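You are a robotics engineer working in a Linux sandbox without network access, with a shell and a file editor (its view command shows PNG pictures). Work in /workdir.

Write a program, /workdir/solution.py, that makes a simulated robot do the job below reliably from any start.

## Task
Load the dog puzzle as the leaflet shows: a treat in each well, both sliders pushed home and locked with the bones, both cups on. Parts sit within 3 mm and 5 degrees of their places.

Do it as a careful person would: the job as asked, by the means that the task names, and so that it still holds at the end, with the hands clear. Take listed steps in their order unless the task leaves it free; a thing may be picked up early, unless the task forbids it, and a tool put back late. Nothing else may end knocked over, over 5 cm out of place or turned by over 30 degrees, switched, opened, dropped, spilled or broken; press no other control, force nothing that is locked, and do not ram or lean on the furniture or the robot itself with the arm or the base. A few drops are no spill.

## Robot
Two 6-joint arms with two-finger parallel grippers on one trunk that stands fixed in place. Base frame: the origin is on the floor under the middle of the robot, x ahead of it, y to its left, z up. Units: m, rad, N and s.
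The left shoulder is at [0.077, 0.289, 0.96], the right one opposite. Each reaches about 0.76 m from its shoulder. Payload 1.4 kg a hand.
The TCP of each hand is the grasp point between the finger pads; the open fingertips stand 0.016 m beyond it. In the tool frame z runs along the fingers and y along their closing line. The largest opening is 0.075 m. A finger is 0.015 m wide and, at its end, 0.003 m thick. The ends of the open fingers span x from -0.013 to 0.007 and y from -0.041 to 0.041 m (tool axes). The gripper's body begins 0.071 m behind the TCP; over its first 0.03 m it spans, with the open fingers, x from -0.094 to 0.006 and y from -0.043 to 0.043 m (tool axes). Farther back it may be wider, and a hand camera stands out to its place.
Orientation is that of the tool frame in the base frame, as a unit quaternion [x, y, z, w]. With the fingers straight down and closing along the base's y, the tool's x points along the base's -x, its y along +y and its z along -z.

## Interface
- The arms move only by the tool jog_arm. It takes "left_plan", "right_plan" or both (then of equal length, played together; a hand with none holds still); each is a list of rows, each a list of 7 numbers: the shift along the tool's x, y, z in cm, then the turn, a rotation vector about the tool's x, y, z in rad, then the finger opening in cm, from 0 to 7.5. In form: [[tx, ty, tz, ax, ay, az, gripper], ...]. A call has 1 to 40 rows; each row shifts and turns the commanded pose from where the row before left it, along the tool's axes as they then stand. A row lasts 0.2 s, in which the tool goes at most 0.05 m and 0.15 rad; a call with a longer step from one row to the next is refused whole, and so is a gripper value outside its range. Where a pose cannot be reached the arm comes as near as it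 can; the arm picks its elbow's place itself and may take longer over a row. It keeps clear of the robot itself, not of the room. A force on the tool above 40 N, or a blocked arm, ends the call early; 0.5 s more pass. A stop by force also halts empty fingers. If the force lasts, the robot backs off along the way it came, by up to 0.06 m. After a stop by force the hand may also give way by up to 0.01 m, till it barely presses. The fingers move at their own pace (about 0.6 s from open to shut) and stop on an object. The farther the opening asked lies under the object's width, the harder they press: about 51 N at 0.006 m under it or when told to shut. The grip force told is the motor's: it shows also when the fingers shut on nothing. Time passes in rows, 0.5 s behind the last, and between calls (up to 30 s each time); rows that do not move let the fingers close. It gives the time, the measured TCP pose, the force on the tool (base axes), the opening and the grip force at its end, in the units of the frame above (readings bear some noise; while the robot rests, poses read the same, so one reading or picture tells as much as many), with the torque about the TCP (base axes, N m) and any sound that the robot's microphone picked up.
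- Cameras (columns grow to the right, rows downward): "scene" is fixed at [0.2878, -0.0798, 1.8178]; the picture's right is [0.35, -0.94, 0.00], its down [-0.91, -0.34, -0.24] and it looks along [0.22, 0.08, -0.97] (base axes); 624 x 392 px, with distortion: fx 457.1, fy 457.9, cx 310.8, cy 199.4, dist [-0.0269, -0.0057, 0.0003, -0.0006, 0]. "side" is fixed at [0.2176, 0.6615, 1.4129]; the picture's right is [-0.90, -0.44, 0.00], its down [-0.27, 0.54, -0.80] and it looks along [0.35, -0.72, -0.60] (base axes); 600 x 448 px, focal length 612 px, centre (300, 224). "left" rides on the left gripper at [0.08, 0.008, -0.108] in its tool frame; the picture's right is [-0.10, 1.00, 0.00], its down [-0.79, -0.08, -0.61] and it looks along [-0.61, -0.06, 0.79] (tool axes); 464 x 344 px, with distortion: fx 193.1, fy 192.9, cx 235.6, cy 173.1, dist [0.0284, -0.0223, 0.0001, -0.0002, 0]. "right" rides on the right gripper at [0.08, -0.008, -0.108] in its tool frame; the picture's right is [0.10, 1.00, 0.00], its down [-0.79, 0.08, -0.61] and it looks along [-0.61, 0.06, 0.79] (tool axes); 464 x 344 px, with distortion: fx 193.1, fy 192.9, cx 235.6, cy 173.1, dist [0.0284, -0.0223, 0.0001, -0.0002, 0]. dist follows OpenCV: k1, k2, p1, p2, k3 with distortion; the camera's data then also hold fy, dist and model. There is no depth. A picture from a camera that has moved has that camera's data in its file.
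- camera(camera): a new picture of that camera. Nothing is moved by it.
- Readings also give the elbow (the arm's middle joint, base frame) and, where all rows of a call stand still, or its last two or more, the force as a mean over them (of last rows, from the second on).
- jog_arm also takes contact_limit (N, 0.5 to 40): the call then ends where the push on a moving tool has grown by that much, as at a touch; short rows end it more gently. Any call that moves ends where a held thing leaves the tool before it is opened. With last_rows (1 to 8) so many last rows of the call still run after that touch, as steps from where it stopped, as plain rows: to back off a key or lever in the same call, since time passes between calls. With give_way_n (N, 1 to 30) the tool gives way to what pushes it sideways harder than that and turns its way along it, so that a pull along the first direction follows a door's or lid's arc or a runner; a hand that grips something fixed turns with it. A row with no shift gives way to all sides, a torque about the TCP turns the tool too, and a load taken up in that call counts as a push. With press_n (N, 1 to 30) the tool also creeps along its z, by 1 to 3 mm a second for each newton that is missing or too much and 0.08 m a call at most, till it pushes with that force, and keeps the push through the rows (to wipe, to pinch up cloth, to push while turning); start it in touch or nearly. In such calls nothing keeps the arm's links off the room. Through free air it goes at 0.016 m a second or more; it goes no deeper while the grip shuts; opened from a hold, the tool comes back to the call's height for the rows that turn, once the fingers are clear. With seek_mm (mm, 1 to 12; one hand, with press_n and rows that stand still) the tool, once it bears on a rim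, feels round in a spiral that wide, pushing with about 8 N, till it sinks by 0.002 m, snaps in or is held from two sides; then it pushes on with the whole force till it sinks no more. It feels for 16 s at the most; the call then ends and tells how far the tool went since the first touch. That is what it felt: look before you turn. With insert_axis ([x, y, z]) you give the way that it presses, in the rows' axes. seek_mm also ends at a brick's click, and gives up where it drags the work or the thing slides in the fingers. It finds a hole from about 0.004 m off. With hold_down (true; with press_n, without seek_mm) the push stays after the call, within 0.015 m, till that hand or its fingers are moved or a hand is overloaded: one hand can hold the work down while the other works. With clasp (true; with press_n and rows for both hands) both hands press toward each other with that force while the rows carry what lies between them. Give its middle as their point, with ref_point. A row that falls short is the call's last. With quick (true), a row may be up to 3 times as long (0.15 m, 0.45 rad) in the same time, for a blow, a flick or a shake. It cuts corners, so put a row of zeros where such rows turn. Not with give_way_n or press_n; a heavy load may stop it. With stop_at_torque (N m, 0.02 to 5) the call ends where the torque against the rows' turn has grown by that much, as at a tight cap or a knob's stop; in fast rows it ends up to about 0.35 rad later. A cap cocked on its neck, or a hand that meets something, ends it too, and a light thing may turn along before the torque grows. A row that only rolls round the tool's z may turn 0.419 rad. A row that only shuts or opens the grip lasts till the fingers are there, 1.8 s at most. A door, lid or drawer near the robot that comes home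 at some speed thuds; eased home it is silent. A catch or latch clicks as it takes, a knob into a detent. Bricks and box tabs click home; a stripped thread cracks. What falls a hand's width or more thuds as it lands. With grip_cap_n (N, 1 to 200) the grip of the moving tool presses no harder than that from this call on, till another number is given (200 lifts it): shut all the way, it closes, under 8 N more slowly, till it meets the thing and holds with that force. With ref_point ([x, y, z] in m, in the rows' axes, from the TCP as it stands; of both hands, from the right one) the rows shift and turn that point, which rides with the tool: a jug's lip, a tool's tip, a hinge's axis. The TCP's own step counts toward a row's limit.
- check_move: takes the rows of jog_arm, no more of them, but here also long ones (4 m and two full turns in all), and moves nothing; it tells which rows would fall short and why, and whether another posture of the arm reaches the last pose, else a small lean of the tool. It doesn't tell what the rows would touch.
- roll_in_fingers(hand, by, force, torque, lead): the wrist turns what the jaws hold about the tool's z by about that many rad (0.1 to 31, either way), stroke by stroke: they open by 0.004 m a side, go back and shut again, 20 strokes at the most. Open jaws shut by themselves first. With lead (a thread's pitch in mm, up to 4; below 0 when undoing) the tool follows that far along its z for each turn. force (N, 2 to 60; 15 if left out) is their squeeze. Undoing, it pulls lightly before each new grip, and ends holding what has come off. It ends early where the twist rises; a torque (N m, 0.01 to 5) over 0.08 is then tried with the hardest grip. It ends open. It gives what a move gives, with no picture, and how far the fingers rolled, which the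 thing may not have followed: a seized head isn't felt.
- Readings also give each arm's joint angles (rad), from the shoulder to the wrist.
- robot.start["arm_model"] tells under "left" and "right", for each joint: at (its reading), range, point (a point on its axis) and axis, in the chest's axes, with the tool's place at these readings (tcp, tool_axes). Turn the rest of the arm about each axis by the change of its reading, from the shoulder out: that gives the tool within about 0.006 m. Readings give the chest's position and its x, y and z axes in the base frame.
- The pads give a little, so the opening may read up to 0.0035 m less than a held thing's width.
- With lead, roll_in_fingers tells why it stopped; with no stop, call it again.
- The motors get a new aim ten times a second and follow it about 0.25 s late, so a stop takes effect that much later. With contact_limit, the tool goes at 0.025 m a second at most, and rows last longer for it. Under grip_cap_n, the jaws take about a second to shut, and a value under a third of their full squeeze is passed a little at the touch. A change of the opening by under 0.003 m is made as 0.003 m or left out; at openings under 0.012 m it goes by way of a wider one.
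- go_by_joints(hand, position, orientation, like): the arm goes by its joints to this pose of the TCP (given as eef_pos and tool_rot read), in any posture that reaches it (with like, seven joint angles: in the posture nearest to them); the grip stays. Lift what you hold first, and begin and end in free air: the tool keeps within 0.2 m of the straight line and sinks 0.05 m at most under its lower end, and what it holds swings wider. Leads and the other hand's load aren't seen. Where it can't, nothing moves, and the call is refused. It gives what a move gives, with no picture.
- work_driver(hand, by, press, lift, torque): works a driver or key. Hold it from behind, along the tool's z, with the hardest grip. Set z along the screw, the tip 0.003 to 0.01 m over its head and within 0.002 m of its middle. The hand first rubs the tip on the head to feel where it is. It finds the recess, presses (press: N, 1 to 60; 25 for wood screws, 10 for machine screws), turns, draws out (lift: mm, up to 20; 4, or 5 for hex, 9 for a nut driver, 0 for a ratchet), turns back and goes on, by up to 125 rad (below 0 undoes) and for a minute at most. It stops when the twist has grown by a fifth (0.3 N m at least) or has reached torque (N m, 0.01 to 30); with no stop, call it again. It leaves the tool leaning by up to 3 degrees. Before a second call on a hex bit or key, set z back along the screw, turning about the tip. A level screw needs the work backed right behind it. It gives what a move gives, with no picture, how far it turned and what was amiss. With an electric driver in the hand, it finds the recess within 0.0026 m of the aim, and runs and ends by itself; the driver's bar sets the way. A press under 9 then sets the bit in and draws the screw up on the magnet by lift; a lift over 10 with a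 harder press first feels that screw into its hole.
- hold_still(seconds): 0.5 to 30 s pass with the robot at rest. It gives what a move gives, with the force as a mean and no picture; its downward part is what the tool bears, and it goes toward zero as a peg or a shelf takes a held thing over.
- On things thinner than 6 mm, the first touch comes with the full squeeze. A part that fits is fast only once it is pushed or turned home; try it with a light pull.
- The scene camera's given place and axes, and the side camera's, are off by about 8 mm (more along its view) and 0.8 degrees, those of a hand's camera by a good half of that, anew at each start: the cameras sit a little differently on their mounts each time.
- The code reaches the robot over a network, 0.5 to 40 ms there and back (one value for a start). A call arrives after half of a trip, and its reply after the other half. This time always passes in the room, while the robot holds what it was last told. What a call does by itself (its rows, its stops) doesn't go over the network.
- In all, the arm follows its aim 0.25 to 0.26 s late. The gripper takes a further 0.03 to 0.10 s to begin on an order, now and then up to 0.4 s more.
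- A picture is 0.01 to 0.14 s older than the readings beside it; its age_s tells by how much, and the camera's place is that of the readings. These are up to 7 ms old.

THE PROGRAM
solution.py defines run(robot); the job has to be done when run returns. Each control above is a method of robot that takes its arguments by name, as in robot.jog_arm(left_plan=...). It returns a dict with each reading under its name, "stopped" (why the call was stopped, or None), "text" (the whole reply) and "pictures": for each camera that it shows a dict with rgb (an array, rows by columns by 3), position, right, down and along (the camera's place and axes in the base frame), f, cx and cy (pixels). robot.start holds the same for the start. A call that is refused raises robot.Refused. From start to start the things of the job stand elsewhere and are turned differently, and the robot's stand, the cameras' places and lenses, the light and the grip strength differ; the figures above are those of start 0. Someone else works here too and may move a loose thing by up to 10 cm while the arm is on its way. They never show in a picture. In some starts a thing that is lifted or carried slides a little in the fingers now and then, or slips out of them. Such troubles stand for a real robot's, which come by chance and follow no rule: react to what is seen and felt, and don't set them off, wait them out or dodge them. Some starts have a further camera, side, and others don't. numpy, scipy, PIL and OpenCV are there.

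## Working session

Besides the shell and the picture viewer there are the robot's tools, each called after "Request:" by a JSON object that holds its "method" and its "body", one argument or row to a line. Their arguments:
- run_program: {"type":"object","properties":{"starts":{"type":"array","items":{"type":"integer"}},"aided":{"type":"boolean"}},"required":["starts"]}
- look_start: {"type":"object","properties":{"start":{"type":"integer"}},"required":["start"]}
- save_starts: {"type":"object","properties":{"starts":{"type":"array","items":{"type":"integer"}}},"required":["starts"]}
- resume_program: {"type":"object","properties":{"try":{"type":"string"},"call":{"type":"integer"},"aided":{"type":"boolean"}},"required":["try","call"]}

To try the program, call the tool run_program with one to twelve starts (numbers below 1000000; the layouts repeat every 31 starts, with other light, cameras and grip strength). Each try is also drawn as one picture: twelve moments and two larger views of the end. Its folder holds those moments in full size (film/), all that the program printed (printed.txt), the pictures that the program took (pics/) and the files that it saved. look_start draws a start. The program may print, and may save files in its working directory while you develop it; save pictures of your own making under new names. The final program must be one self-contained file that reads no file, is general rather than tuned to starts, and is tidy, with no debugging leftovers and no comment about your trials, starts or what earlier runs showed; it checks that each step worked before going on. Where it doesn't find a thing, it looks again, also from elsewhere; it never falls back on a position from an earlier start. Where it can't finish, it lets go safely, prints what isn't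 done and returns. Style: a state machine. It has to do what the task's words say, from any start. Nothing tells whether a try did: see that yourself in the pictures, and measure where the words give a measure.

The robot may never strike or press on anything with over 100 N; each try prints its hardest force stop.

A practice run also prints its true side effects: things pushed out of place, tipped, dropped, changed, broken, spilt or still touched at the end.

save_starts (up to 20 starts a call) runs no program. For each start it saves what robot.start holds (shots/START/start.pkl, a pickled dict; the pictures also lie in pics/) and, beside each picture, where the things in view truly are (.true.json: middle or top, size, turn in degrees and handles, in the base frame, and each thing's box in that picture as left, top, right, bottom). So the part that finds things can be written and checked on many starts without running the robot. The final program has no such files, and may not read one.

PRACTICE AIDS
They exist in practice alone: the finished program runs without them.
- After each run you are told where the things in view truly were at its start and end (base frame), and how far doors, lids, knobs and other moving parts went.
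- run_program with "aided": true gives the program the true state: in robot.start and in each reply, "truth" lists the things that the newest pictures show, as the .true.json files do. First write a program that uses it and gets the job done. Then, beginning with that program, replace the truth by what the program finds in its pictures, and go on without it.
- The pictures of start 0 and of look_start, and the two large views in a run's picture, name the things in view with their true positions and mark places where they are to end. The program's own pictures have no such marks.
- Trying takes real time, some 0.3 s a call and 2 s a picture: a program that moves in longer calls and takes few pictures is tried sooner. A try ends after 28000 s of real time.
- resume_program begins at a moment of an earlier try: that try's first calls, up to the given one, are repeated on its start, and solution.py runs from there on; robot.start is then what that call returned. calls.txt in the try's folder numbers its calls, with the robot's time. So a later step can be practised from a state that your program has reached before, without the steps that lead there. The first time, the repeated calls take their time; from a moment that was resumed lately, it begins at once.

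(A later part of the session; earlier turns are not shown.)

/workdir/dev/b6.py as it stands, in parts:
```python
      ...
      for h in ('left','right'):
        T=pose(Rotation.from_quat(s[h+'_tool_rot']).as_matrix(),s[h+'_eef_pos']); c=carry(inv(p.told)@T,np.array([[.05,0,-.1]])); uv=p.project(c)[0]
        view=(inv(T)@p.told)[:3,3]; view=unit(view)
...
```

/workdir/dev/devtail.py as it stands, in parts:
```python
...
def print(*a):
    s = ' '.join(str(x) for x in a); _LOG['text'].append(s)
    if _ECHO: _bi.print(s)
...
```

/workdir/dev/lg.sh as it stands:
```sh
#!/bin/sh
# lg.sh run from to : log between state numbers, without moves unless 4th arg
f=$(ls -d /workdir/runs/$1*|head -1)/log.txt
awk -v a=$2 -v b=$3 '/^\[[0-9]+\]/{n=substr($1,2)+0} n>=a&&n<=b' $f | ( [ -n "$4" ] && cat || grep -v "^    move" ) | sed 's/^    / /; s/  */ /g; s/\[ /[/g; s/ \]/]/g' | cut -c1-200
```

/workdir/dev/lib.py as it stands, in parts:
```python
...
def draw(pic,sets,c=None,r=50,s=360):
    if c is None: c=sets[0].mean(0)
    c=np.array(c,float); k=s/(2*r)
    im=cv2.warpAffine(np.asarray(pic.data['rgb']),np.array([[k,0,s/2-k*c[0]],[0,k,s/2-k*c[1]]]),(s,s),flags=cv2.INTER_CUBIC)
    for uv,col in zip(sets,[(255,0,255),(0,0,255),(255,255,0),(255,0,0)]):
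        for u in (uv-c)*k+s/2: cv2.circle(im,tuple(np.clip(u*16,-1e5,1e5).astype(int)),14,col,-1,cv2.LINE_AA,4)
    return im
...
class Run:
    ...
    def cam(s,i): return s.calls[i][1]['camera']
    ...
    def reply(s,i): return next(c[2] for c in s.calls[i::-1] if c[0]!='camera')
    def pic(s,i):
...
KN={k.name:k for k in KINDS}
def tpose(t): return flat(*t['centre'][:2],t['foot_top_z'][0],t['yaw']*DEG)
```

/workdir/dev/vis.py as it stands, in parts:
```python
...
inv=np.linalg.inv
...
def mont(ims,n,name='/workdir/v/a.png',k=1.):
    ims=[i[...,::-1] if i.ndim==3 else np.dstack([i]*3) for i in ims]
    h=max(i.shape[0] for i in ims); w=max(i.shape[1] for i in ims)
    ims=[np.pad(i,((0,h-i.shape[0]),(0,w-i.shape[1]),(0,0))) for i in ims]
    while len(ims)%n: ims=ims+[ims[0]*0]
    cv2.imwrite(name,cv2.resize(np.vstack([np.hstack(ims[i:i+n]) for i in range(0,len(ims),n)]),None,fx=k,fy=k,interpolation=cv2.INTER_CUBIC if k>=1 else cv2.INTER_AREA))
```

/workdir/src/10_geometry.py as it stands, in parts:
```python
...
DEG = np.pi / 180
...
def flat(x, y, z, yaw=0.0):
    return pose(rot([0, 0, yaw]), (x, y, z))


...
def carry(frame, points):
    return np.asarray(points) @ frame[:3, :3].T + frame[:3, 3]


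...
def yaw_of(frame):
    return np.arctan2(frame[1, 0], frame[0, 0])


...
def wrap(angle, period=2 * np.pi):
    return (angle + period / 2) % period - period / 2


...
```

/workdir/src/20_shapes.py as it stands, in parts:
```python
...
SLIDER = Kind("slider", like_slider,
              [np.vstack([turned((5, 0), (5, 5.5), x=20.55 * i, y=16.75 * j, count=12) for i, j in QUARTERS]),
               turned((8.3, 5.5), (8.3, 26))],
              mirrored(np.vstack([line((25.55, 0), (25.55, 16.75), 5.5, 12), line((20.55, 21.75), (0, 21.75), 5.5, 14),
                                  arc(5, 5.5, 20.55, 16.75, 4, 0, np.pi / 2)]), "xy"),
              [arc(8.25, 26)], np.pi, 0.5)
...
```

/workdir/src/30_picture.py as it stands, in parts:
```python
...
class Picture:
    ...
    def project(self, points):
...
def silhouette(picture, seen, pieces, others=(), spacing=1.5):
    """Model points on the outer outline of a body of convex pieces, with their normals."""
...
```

```bash
cd /workdir; dev/lg.sh 009_start4 65 106 | grep -v "track \(bone\|cup\)" | head -150 | cut -c1-130 | grep -v "^ pic\|CHOOSE\|LIFT"
```

```text
 plan 4.2 right slider [496.7 -143.6 744.] tilt 7 yaw -29 w 17 
[66] call 240 t=445 APPROACH
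 track slider [496.7 -143.6] ok 138 m0.68 n1 [2.9 1. 0.] tilt 0.0
 plan 3.9 right slider [499.6 -142.6 744.] tilt 7 yaw -29 w 17 
[67] call 243 t=454 GRASP
 grip 32.8 -> 33.1 F 0.1
 track slider [499.6 -142.6] ok 133 m0.61 n1 [1.2 -0.9 -0.] tilt 0.0
 track slider [500.8 -143.5] ok 138 m0.63 n1 [-0.3 0.3 0.] tilt 0.0
 grip 0.0 -> 16.7 F 32.2
 held 150 m0.73 n1 [-0.3 0.2 0.1 0.3 -0.1 -1.3]
[69] call 251 t=464 CARRY
 held 130 m0.55 n1 [-0. 0.4 0.1 -0.1 -0.2 0.1]
 track slider [287.5 -11.2] ok 86 m0.23 n12 [1.1 3.4 0.] tilt 0.0
 to [280. -40. 740.]
[70] call 253 t=470 CARRY
 held 140 m0.66 n1 [-0.5 -1.5 0.2 -0. -0.3 0.3]
 track slider [288.6 -7.9] NO 0 m0.00 n12 [0. 0. 0.] tilt 0.0
 track slider [321.3 108.8] ok 88 m0.30 n12 [1. 3.8 0.] tilt 0.0
 track treat [362.5 103.8] ok 37 m0.30 n12 [0.9 4. -0.] tilt 0.0
 to [320. 80. 740.]
[71] call 255 t=474 CARRY
 held 130 m0.60 n1 [-0.1 -0. 0.2 0.3 0.2 -0.2]
 track slider [288.6 -7.9] NO 0 m0.00 n12 [0. 0. 0.] tilt 0.0
 track slider [322.3 112.5] NO 0 m0.00 n12 [0. 0. 0.] tilt 0.0
 track treat [363.4 107.7] NO 22 m0.01 n12 [0. 0. 0.] tilt 0.0
 to [360. 40. 740.]
[72] call 258 t=481 SET_DOWN
[73] call 260 t=487 RELEASE
 grip 25.8 -> 25.5 F 0.1
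 plan 1.2 left slider [359.2 38.5 740.] tilt 0 yaw -30 w 17 
[75] call 262 t=491 APPROACH
 track slider [288.6 -7.9] NO 0 m0.00 n12 [0. 0. 0.] tilt 0.0
 track slider [322.3 112.5] NO 0 m0.00 n12 [0. 0. 0.] tilt 0.0
 track treat [363.4 107.7] NO 48 m0.10 n12 [0. 0. 0.] tilt 0.0
 track slider [359.2 38.5] ok 143 m0.91 n7 [2. -0.1 4.9] tilt 12.2
 plan 1.2 left slider [361.2 38.4 744.9] tilt 7 yaw -33 w 17 
[76] call 265 t=503 GRASP
 grip 32.8 -> 33.1 F 0.0
 track slider [361.2 38.4] ok 109 m0.55 n7 [-1.3 0.9 2.2] tilt 10.7
 track slider [359.9 39.3] ok 99 m0.55 n7 [0.7 -0.5 -1.2] tilt 11.6
 track slider [360.6 38.8] ok 107 m0.57 n7 [-0.3 0.3 0.7] tilt 10.9
 grip 0.0 -> 16.7 F 33.3
 held 107 m0.60 n2 [0.1 2.9 0.1 0.7 0.1 -0.7]
[78] call 277 t=522 CARRY
 held 108 m0.62 n1 [0.4 -4.1 -1.9 0.9 0.1 0.4]
 to left slider
[79] call 279 t=526 INSERT
 held 110 m0.64 n1 [0.1 -4.1 0.9 1.2 -0. -2.2] off [6.6 4.2 -0.6 -0.7 3.3 20.2]
 held 94 m0.61 n1 [0. -0.8 0.1 0.5 0. -0.7] off [6.6 0.6 0.4 0.4 3.4 17.8]
 held 95 m0.62 n1 [0.2 -2.9 -0.2 -1. 0. 1.] off [0.6 2.9 0.4 -1.1 -0.7 4.6]
 held 101 m0.67 n1 [-0. 0.5 -0. 0.6 -0. -0.9]
[81] call 290 t=541 CARRY
 held 89 m0.55 n1 [-0.3 3.1 0.6 0.3 -0.1 0.6]
 track slider [288.6 -7.9] NO 0 m0.00 n12 [0. 0. 0.] tilt 0.0
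 track slider [322.3 112.5] NO 0 m0.00 n12 [0. 0. 0.] tilt 0.0
 track treat [363.4 107.7] NO 38 m0.24 n12 [0. 0. 0.] tilt 0.0
 track treat [370. 93.8] ok 42 m0.34 n12 [0.5 -0.3 -0.] tilt 0.0
 to [360. 40. 740.]
[82] call 292 t=545 SET_DOWN
[83] call 294 t=551 RELEASE
 grip 25.8 -> 25.5 F 0.0
 plan 0.6 left slider [356.8 42.2 740.] tilt 0 yaw -0 w 17 
[85] call 296 t=554 APPROACH
 track slider [288.6 -7.9] NO 0 m0.00 n12 [0. 0. 0.] tilt 0.0
 track slider [322.3 112.5] NO 0 m0.00 n12 [0. 0. 0.] tilt 0.0
 track treat [370.5 93.5] NO 42 m0.21 n12 [0. 0. 0.] tilt 0.0
 track slider [356.8 42.2] ok 132 m0.72 n1 [3.6 -2.5 0.] tilt 0.0
 track treat [304.3 115.9] ok 24 m0.33 n12 [4.2 -1.2 0.] tilt 0.0
 plan 0.8 left slider [360.3 39.6 740.] tilt 0 yaw 0 w 17 
[86] call 298 t=557 GRASP
 grip 32.8 -> 33.1 F 0.1
 track slider [360.3 39.6] ok 117 m0.69 n1 [-0.3 -0.2 -0.] tilt 0.0
 track slider [360. 39.5] ok 114 m0.66 n1 [-0.1 0.2 0.] tilt 0.0
 grip 0.0 -> 16.7 F 30.8
 held 103 m0.54 n1 [-0.1 1.9 0.1 1.4 -0.1 -1.5]
[88] call 308 t=572 CARRY
 held 114 m0.54 n1 [0.1 -0.4 0. 0.3 0.1 -1.4]
 to left slider
[89] call 310 t=575 INSERT
 held 103 m0.52 n1 [0.3 -4.8 0.1 0.8 0.1 -1.4] off [6.5 4.8 0.2 1.3 2. 17.9]
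 held 109 m0.59 n1 [0.2 -3.6 -0.1 0.3 0.1 -0.2] off [6.7 3.7 0.4 -1.2 2.1 16.9]
 held 116 m0.62 n1 [-0.1 -0. 0.2 0.3 -0.1 -0.2] off [6.3 -0.2 -0.2 0.1 3. 17.9]
 held 90 m0.54 n1 [-0.1 -4.7 -0.8 -1.2 0.1 0.3] off [0.1 4.9 0.8 -2.8 -0.9 6.1]
 held 112 m0.59 n1 [0.3 3. 0.8 1.1 -0.1 -0.]
[91] call 324 t=594 CARRY
 held 123 m0.63 n1 [0.5 -0.4 0.3 0. 0.1 0.]
 to left slider
[92] call 326 t=596 INSERT
 held 100 m0.56 n1 [0. 0.1 0.3 0. 0. -0.4] off [6.3 0.1 -0.4 -0.6 2.4 18.2]
 held 93 m0.57 n1 [-0.1 -4.1 -0.3 -1.2 -0.1 0.9] off [0.3 4.4 0.1 -2.9 -0.7 5.5]
 held 125 m0.66 n1 [0.2 2.4 0.3 1. 0. -0.4]
[94] call 335 t=610 CARRY
 held 115 m0.59 n1 [-0.1 5.3 0. -1.6 0. 2.7]
 track slider [288.6 -7.9] NO 0 m0.00 n12 [0. 0. 0.] tilt 0.0
 track treat [370.5 93.5] NO 33 m0.05 n12 [0. 0. 0.] tilt 0.0
 track treat [308.5 114.7] NO 32 m0.08 n12 [0. 0. 0.] tilt 0.0
 track slider [357.5 11.3] ok 100 m0.44 n12 [0.3 -2.2 0.] tilt 0.0
 to [360. 20. 740.]
[95] call 337 t=614 CARRY
 held 114 m0.55 n1 [0.4 3.5 0.6 -0.7 -0.2 0.6]
 track slider [288.6 -7.9] NO 0 m0.00 n12 [0. 0. 0.] tilt 0.0
 track slider [328.8 -115.] ok 76 m0.37 n12 [-0.8 -1.6 -0.] tilt 0.0
 track treat [332.5 -152.5] NO 28 m0.21 n12 [0. 0. 0.] tilt 0.0
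 to [340. -100. 740.]
[96] call 340 t=623 CARRY
 held 103 m0.54 n1 [0.3 -0.2 0.1 0.7 0.3 -1.3]
```

```bash
cd /workdir/dev; cat > tr.py <<'E'
# tr.py run from to kind : truth of that kind (board frame) per hand picture, nearest to the hand
from lib import *
R=Run(sys.argv[1]); a,b=int(sys.argv[2]),int(sys.argv[3]); B=None
for i in R.idx:
    T=R.calls[i][2].get('truth') or []
    for t in T:
        if 'board' in t['name']: B=flat(*t['centre'][:2],.774,t['yaw']*DEG)
    if not a<=i<=b or R.cam(i)=='scene': continue
    e=np.array(R.reply(i)[R.cam(i)+'_eef_pos']); C=[t for t in T if sys.argv[4] in t['name']]
    if not C: print(i,'-'); continue
    t=min(C,key=lambda t:norm(t['centre']-e))
    print(i,'base',np.array(t['centre'])*1000,'board',(carry(inv(B),np.array(t['centre']))*1000).round(1),'yaw %.0f'%(wrap(t['yaw']*DEG-yaw_of(B),np.pi)/DEG),'tilt',t['tilt'],'foot %.0f'%(t['foot_top_z'][0]*1000-774))
E
python3 tr.py 009_start4 275 400 slider; ./lg.sh 009_start4 107 112 m
```

```text
276 base [360.  36. 824.] board [ 20.5 201.7  50. ] yaw -23 tilt 11 foot 31
278 base [468. 173. 817.] board [-56.6  45.2  43. ] yaw 1 tilt 3 foot 29
280 base [468. 170. 794.] board [-57.3  48.1  20. ] yaw -1 tilt 6 foot 4
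282 base [467. 170. 791.] board [-56.3  48.4  17. ] yaw 0 tilt 8 foot -1
287 base [468. 173. 779.] board [-56.6  45.2   5. ] yaw 0 tilt 4 foot -10
289 base [482. 166. 819.] board [-71.8  49.1  45. ] yaw 0 tilt 0 foot 32
291 base [361.  39. 815.] board [ 20.2 198.5  41. ] yaw 11 tilt 7 foot 24
297 base [362.  37. 753.] board [ 18.8 200.3 -21. ] yaw 12 tilt 0 foot -34
300 base [362.  37. 753.] board [ 18.8 200.3 -21. ] yaw 12 tilt 0 foot -34
304 base [362.  37. 753.] board [ 18.8 200.3 -21. ] yaw 12 tilt 0 foot -34
307 base [361.  38. 821.] board [ 20.  199.5  47. ] yaw 12 tilt 0 foot 34
309 base [466. 173. 816.] board [-54.7  45.6  42. ] yaw 0 tilt 2 foot 29
311 base [467. 171. 791.] board [-56.1  47.4  17. ] yaw 1 tilt 6 foot 1
313 base [469. 171. 789.] board [-58.  47.  15.] yaw 0 tilt 7 foot -1
316 base [468. 170. 790.] board [-57.3  48.1  16. ] yaw -1 tilt 9 foot -2
321 base [469. 173. 779.] board [-57.6  45.    5. ] yaw 0 tilt 4 foot -10
323 base [470. 172. 817.] board [-58.8  45.8  43. ] yaw 0 tilt 5 foot 28
325 base [468. 173. 815.] board [-56.6  45.2  41. ] yaw 0 tilt 7 foot 25
327 base [469. 170. 790.] board [-58.2  47.9  16. ] yaw -1 tilt 9 foot -2
332 base [470. 173. 779.] board [-58.6  44.8   5. ] yaw 0 tilt 4 foot -10
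334 base [471. 172. 819.] board [-59.8  45.6  45. ] yaw 0 tilt 4 foot 30
336 base [365.  14. 815.] board [ 11.1 222.2  41. ] yaw -69 tilt 6 foot 26
339 base [ 341. -103.  816.] board [ 10.2 341.6  42. ] yaw 41 tilt 1 foot 29
342 base [423.  76. 816.] board [-32.8 149.4  42. ] yaw -18 tilt 2 foot 28
344 base [305.  57. 817.] board [ 78.7 192.6  43. ] yaw -38 tilt 3 foot 28
347 base [362. -63. 816.] board [ -2.  298.1  42. ] yaw 81 tilt 3 foot 27
350 base [282.  58. 818.] board [101.4 196.4  44. ] yaw -39 tilt 3 foot 29
352 base [384.  57. 817.] board [  1.4 176.1  43. ] yaw -38 tilt 3 foot 28
354 base [284. -82. 816.] board [ 70.3 332.9  42. ] yaw -68 tilt 3 foot 27
360 base [281. -82. 753.] board [ 73.3 333.5 -21. ] yaw -68 tilt 0 foot -34
363 base [281. -82. 753.] board [ 73.3 333.5 -21. ] yaw -68 tilt 0 foot -34
365 base [281. -82. 753.] board [ 73.3 333.5 -21. ] yaw -68 tilt 0 foot -34
369 base [281. -82. 753.] board [ 73.3 333.5 -21. ] yaw -68 tilt 0 foot -34
375 base [283. -84. 821.] board [ 70.9 335.1  47. ] yaw -68 tilt 0 foot 34
377 base [468. 171. 822.] board [-57.1  47.2  48. ] yaw 0 tilt 2 foot 34
379 base [467. 172. 792.] board [-55.9  46.4  18. ] yaw 0 tilt 7 foot 2
382 base [469. 173. 792.] board [-57.6  45.   18. ] yaw 0 tilt 7 foot 2
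387 base [469. 172. 778.] board [-57.8  46.    4. ] yaw 0 tilt 1 foot -10
391 base [469. 172. 777.] board [-57.8  46.    3. ] yaw 0 tilt 0 foot -10
393 base [469. 172. 777.] board [-57.8  46.    3. ] yaw 0 tilt 0 foot -10
[107] call 374 t=700 LIFT
 move l to [279.7 -78.5 838.] err [0.9 -0.1 -1.6] 0.27deg F [0.1, 0.2, -0.4] op 16.7
 pic 375 no board
 held 125 m0.56 n1 [-0. 1. 0.3 -1.1 0.1 -0.7]
[108] call 376 t=702 CARRY
 move l to [460.3 177. 834.2] err [0.7 -0.8 2.8] 0.54deg F [0.6, 0.1, -0.2] op 16.7
 pic 377 board 309 0.90 jump 0.03deg 0.7mm
 held 119 m0.63 n1 [0.5 0. -0.3 1.2 0.1 -2.5]
 to left slider
[109] call 378 t=708 INSERT
 move l to [461.5 176.5 807.5] err [-1.2 -0.9 0.6] 0.30deg F [0.0, 0.5, 0.3] op 16.7
 pic 379 board 303 0.92 jump 0.04deg 1.0mm
 held 104 m0.54 n1 [0.3 -0.2 0.1 0.3 0.2 -0.2] off [-5.9 0.1 -0.1 1.6 -1. 17.5]
 move l to [461.8 176.2 807.3] err [-1.4 -0.4 -0.6] 0.16deg F [-1.1, 1.3, 0.2] op 16.7
 move l to [462.7 176.4 807.6] err [-0.8 -1.1 0.2] 0.25deg F [-1.3, 0.9, -0.3] op 16.7
 pic 382 board 299 0.87 jump 0.11deg 0.1mm
 held 103 m0.54 n1 [-0.3 0.6 -0.1 0.2 -0.1 -0.6] off [-6.9 -0.7 -0. 0.2 -2.2 18.6]
 move l to [462. 176.3 798.7] err [-0.4 0.9 1.9] 0.11deg F [1.8, -0.6, 0.1] op 16.7
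 move l to [460.8 170.3 798.2] err [0. 1.9 1.1] 0.29deg F [-1.5, 1.1, 0.7] op 16.7
 move l to [461.3 173.2 794.] err [0.3 1.3 1.1] 0.28deg F [1.2, -0.3, -0.3] op 16.7
 move l to [461.8 175.4 787.] err [0.4 0.4 5.8] 0.38deg F [0.3, -0.2, 3.2] op 16.7
 pic 387 board 266 0.81 jump 0.18deg 0.7mm
 held 97 m0.75 n1 [0.2 -2.8 0.2 -1.5 -0.1 3.6] off [0.1 2.9 -0.1 -2.2 0.6 0.3]
[110] call 388 t=723 RELEASE
 grip 25.8 -> 25.8 F 0.1
 move l to [461. 176. 825.1] err [0.2 0.2 -0.6] 0.08deg F [-0.3, -0.6, -0.5] op 25.8
[111] call 390 t=726 CHOOSE
[112] call 390 t=726 INSPECT
 move l to [470.4 175. 850.9] err [-0.2 1. 0.1] 0.20deg F [0.7, -0.2, 0.5] op 74.9
 pic 391 board 330 0.78 jump 0.24deg 0.4mm
 inslot left slider m0.90 [-0.3 1.5 0.1 54.7 0.5 -1.3] seats True slant 37
```

```bash
cd /workdir/dev; python3 - <<'E'
from lib import *
R=Run('009_start4')
def show(i,r=60):
    p=R.pic(i); F=[f for f in R.fits if f[0]==i and f[1]=='slider']; f=max(F,key=lambda f:f[7]); k=SLIDER
    pts=np.vstack([k.rims[::2,:3],silhouette(p,f[3].astype(float),k.pieces)[0][::3]]); uv=p.project(carry(f[3],pts))
    im=draw(p,[uv],uv.mean(0),r,330); cv2.putText(im,f'{i} {f[4]} {f[7]:.2f}',(3,14),0,.5,(255,255,255),1,cv2.LINE_AA); return im
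I=[i for i in R.idx if 308<=i<=336]; print(I)
mont([show(i) for i in I[:8]],4)
E
```

```text
[309, 311, 313, 316, 321, 323, 325, 327, 332, 334, 336]
```

View /workdir/v/a.png

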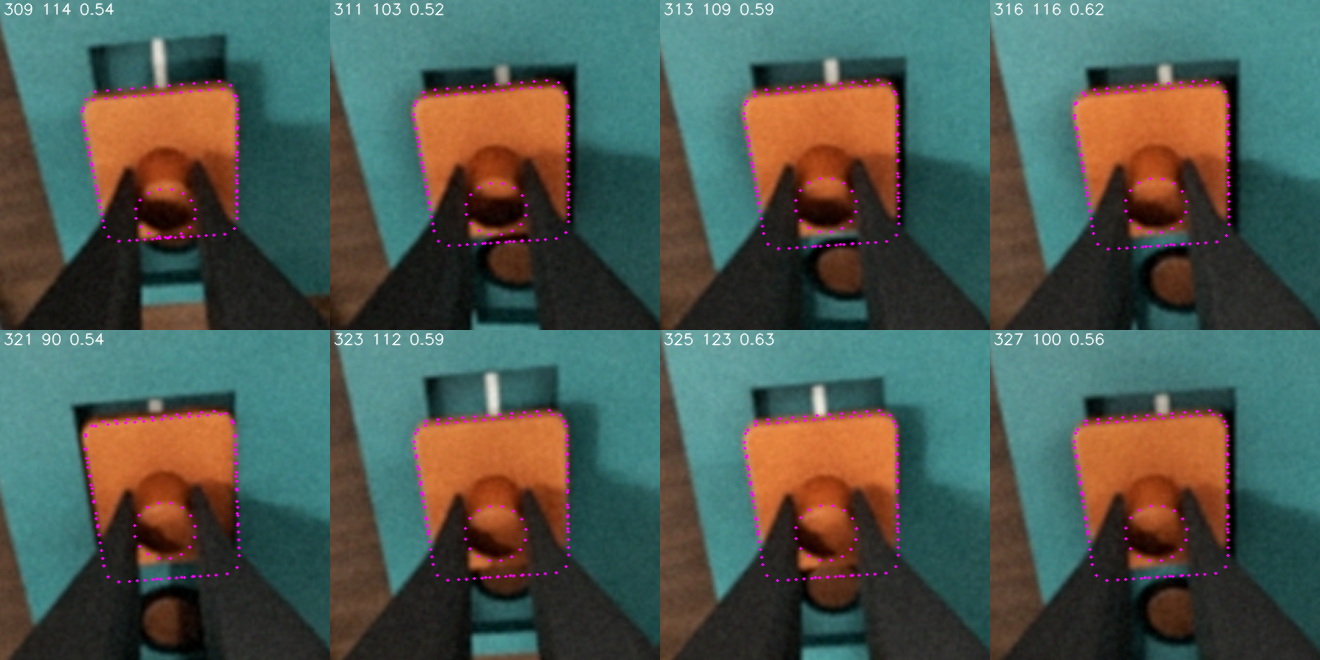

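```bash
cd /workdir; ls -la src dev; wc -l src/*.py; cat build.sh
```

```text
dev:
total 724
drwxr-xr-x 3 agent agent   4096 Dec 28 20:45 .
drwxr-xr-x 9 agent agent   4096 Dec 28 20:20 ..
-rw-r--r-- 1 agent agent   1261 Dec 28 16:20 a1.py
-rw-r--r-- 1 agent agent    926 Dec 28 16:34 a2.py
-rw-r--r-- 1 agent agent    830 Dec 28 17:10 a3.py
-rw-r--r-- 1 agent agent   2432 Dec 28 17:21 a4.py
-rw-r--r-- 1 agent agent   2128 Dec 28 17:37 a5.py
-rw-r--r-- 1 agent agent    572 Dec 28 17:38 a6.py
-rw-r--r-- 1 agent agent    676 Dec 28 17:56 a7.py
-rw-r--r-- 1 agent agent   4058 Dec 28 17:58 a8.py
-rw-r--r-- 1 agent agent   2939 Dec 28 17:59 a9.py
-rw-r--r-- 1 agent agent    196 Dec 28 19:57 b1.py
-rw-r--r-- 1 agent agent    727 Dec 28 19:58 b2.py
-rw-r--r-- 1 agent agent    602 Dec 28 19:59 b3.py
-rw-r--r-- 1 agent agent   2831 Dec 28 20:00 b4.py
-rw-r--r-- 1 agent agent    589 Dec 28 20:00 b5.py
-rw-r--r-- 1 agent agent    823 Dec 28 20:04 b6.py
-rw-r--r-- 1 agent agent   5411 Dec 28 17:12 ba.py
-rw-r--r-- 1 agent agent   4954 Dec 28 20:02 c1.py
-rw-r--r-- 1 agent agent   1863 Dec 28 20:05 d1.py
-rw-r--r-- 1 agent agent   1290 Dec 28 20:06 d2.py
-rw-r--r-- 1 agent agent    398 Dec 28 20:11 d3.py
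-rw-r--r-- 1 agent agent   7961 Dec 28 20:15 devtail.py
-rw-r--r-- 1 agent agent   1650 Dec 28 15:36 e1.py
-rw-r--r-- 1 agent agent   1527 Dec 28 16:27 e2.py
-rw-r--r-- 1 agent agent   1503 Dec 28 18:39 e3.py
-rw-r--r-- 1 agent agent    248 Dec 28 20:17 ed.py
-rw-r--r-- 1 agent agent   2027 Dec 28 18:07 k1.py
-rw-r--r-- 1 agent agent   1283 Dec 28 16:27 kin.py
-rwxr-xr-x 1 agent agent    315 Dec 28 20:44 lg.sh
-rw-r--r-- 1 agent agent   4501 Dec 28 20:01 lib.py
-rw-r--r-- 1 agent agent    977 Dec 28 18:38 m1.py
-rw-r--r-- 1 agent agent    843 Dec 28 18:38 m2.py
-rw-r--r-- 1 agent agent   1143 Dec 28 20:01 mkset.py
drwxr-xr-x 2 agent agent   4096 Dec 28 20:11 old
-rw-r--r-- 1 agent agent   1696 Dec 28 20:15 p1.py
-rw-r--r-- 1 agent agent 558418 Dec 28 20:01 set.pkl
-rw-r--r-- 1 agent agent   1335 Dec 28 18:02 t1.py
-rw-r--r-- 1 agent agent    774 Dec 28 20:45 tr.py
-rw-r--r-- 1 agent agent   1577 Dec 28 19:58 vis.py
-rw-r--r-- 1 agent agent   2560 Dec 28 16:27 xlib.py

src:
total 108
drwxr-xr-x 2 agent agent  4096 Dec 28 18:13 .
drwxr-xr-x 9 agent agent  4096 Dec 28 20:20 ..
-rw-r--r-- 1 agent agent  3513 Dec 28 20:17 10_geometry.py
-rw-r--r-- 1 agent agent 10769 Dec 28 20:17 20_shapes.py
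-rw-r--r-- 1 agent agent  9088 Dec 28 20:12 30_picture.py
-rw-r--r-- 1 agent agent  6991 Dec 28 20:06 40_finders.py
-rw-r--r-- 1 agent agent 12999 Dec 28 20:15 50_arm.py
-rw-r--r-- 1 agent agent 10010 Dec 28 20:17 60_world.py
-rw-r--r-- 1 agent agent 10621 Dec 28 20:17 70_plan.py
-rw-r--r-- 1 agent agent 23623 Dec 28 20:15 80_job.py
  126 src/10_geometry.py
  233 src/20_shapes.py
  176 src/30_picture.py
  136 src/40_finders.py
  263 src/50_arm.py
  192 src/60_world.py
  207 src/70_plan.py
  493 src/80_job.py
 1826 total
#!/bin/sh
# build.sh [dev]
cd /workdir
cat src/*.py > solution.py
[ "$1" = dev ] && cat dev/devtail.py >> solution.py
python3 -m py_compile solution.py; rm -rf __pycache__; wc -l solution.py
```

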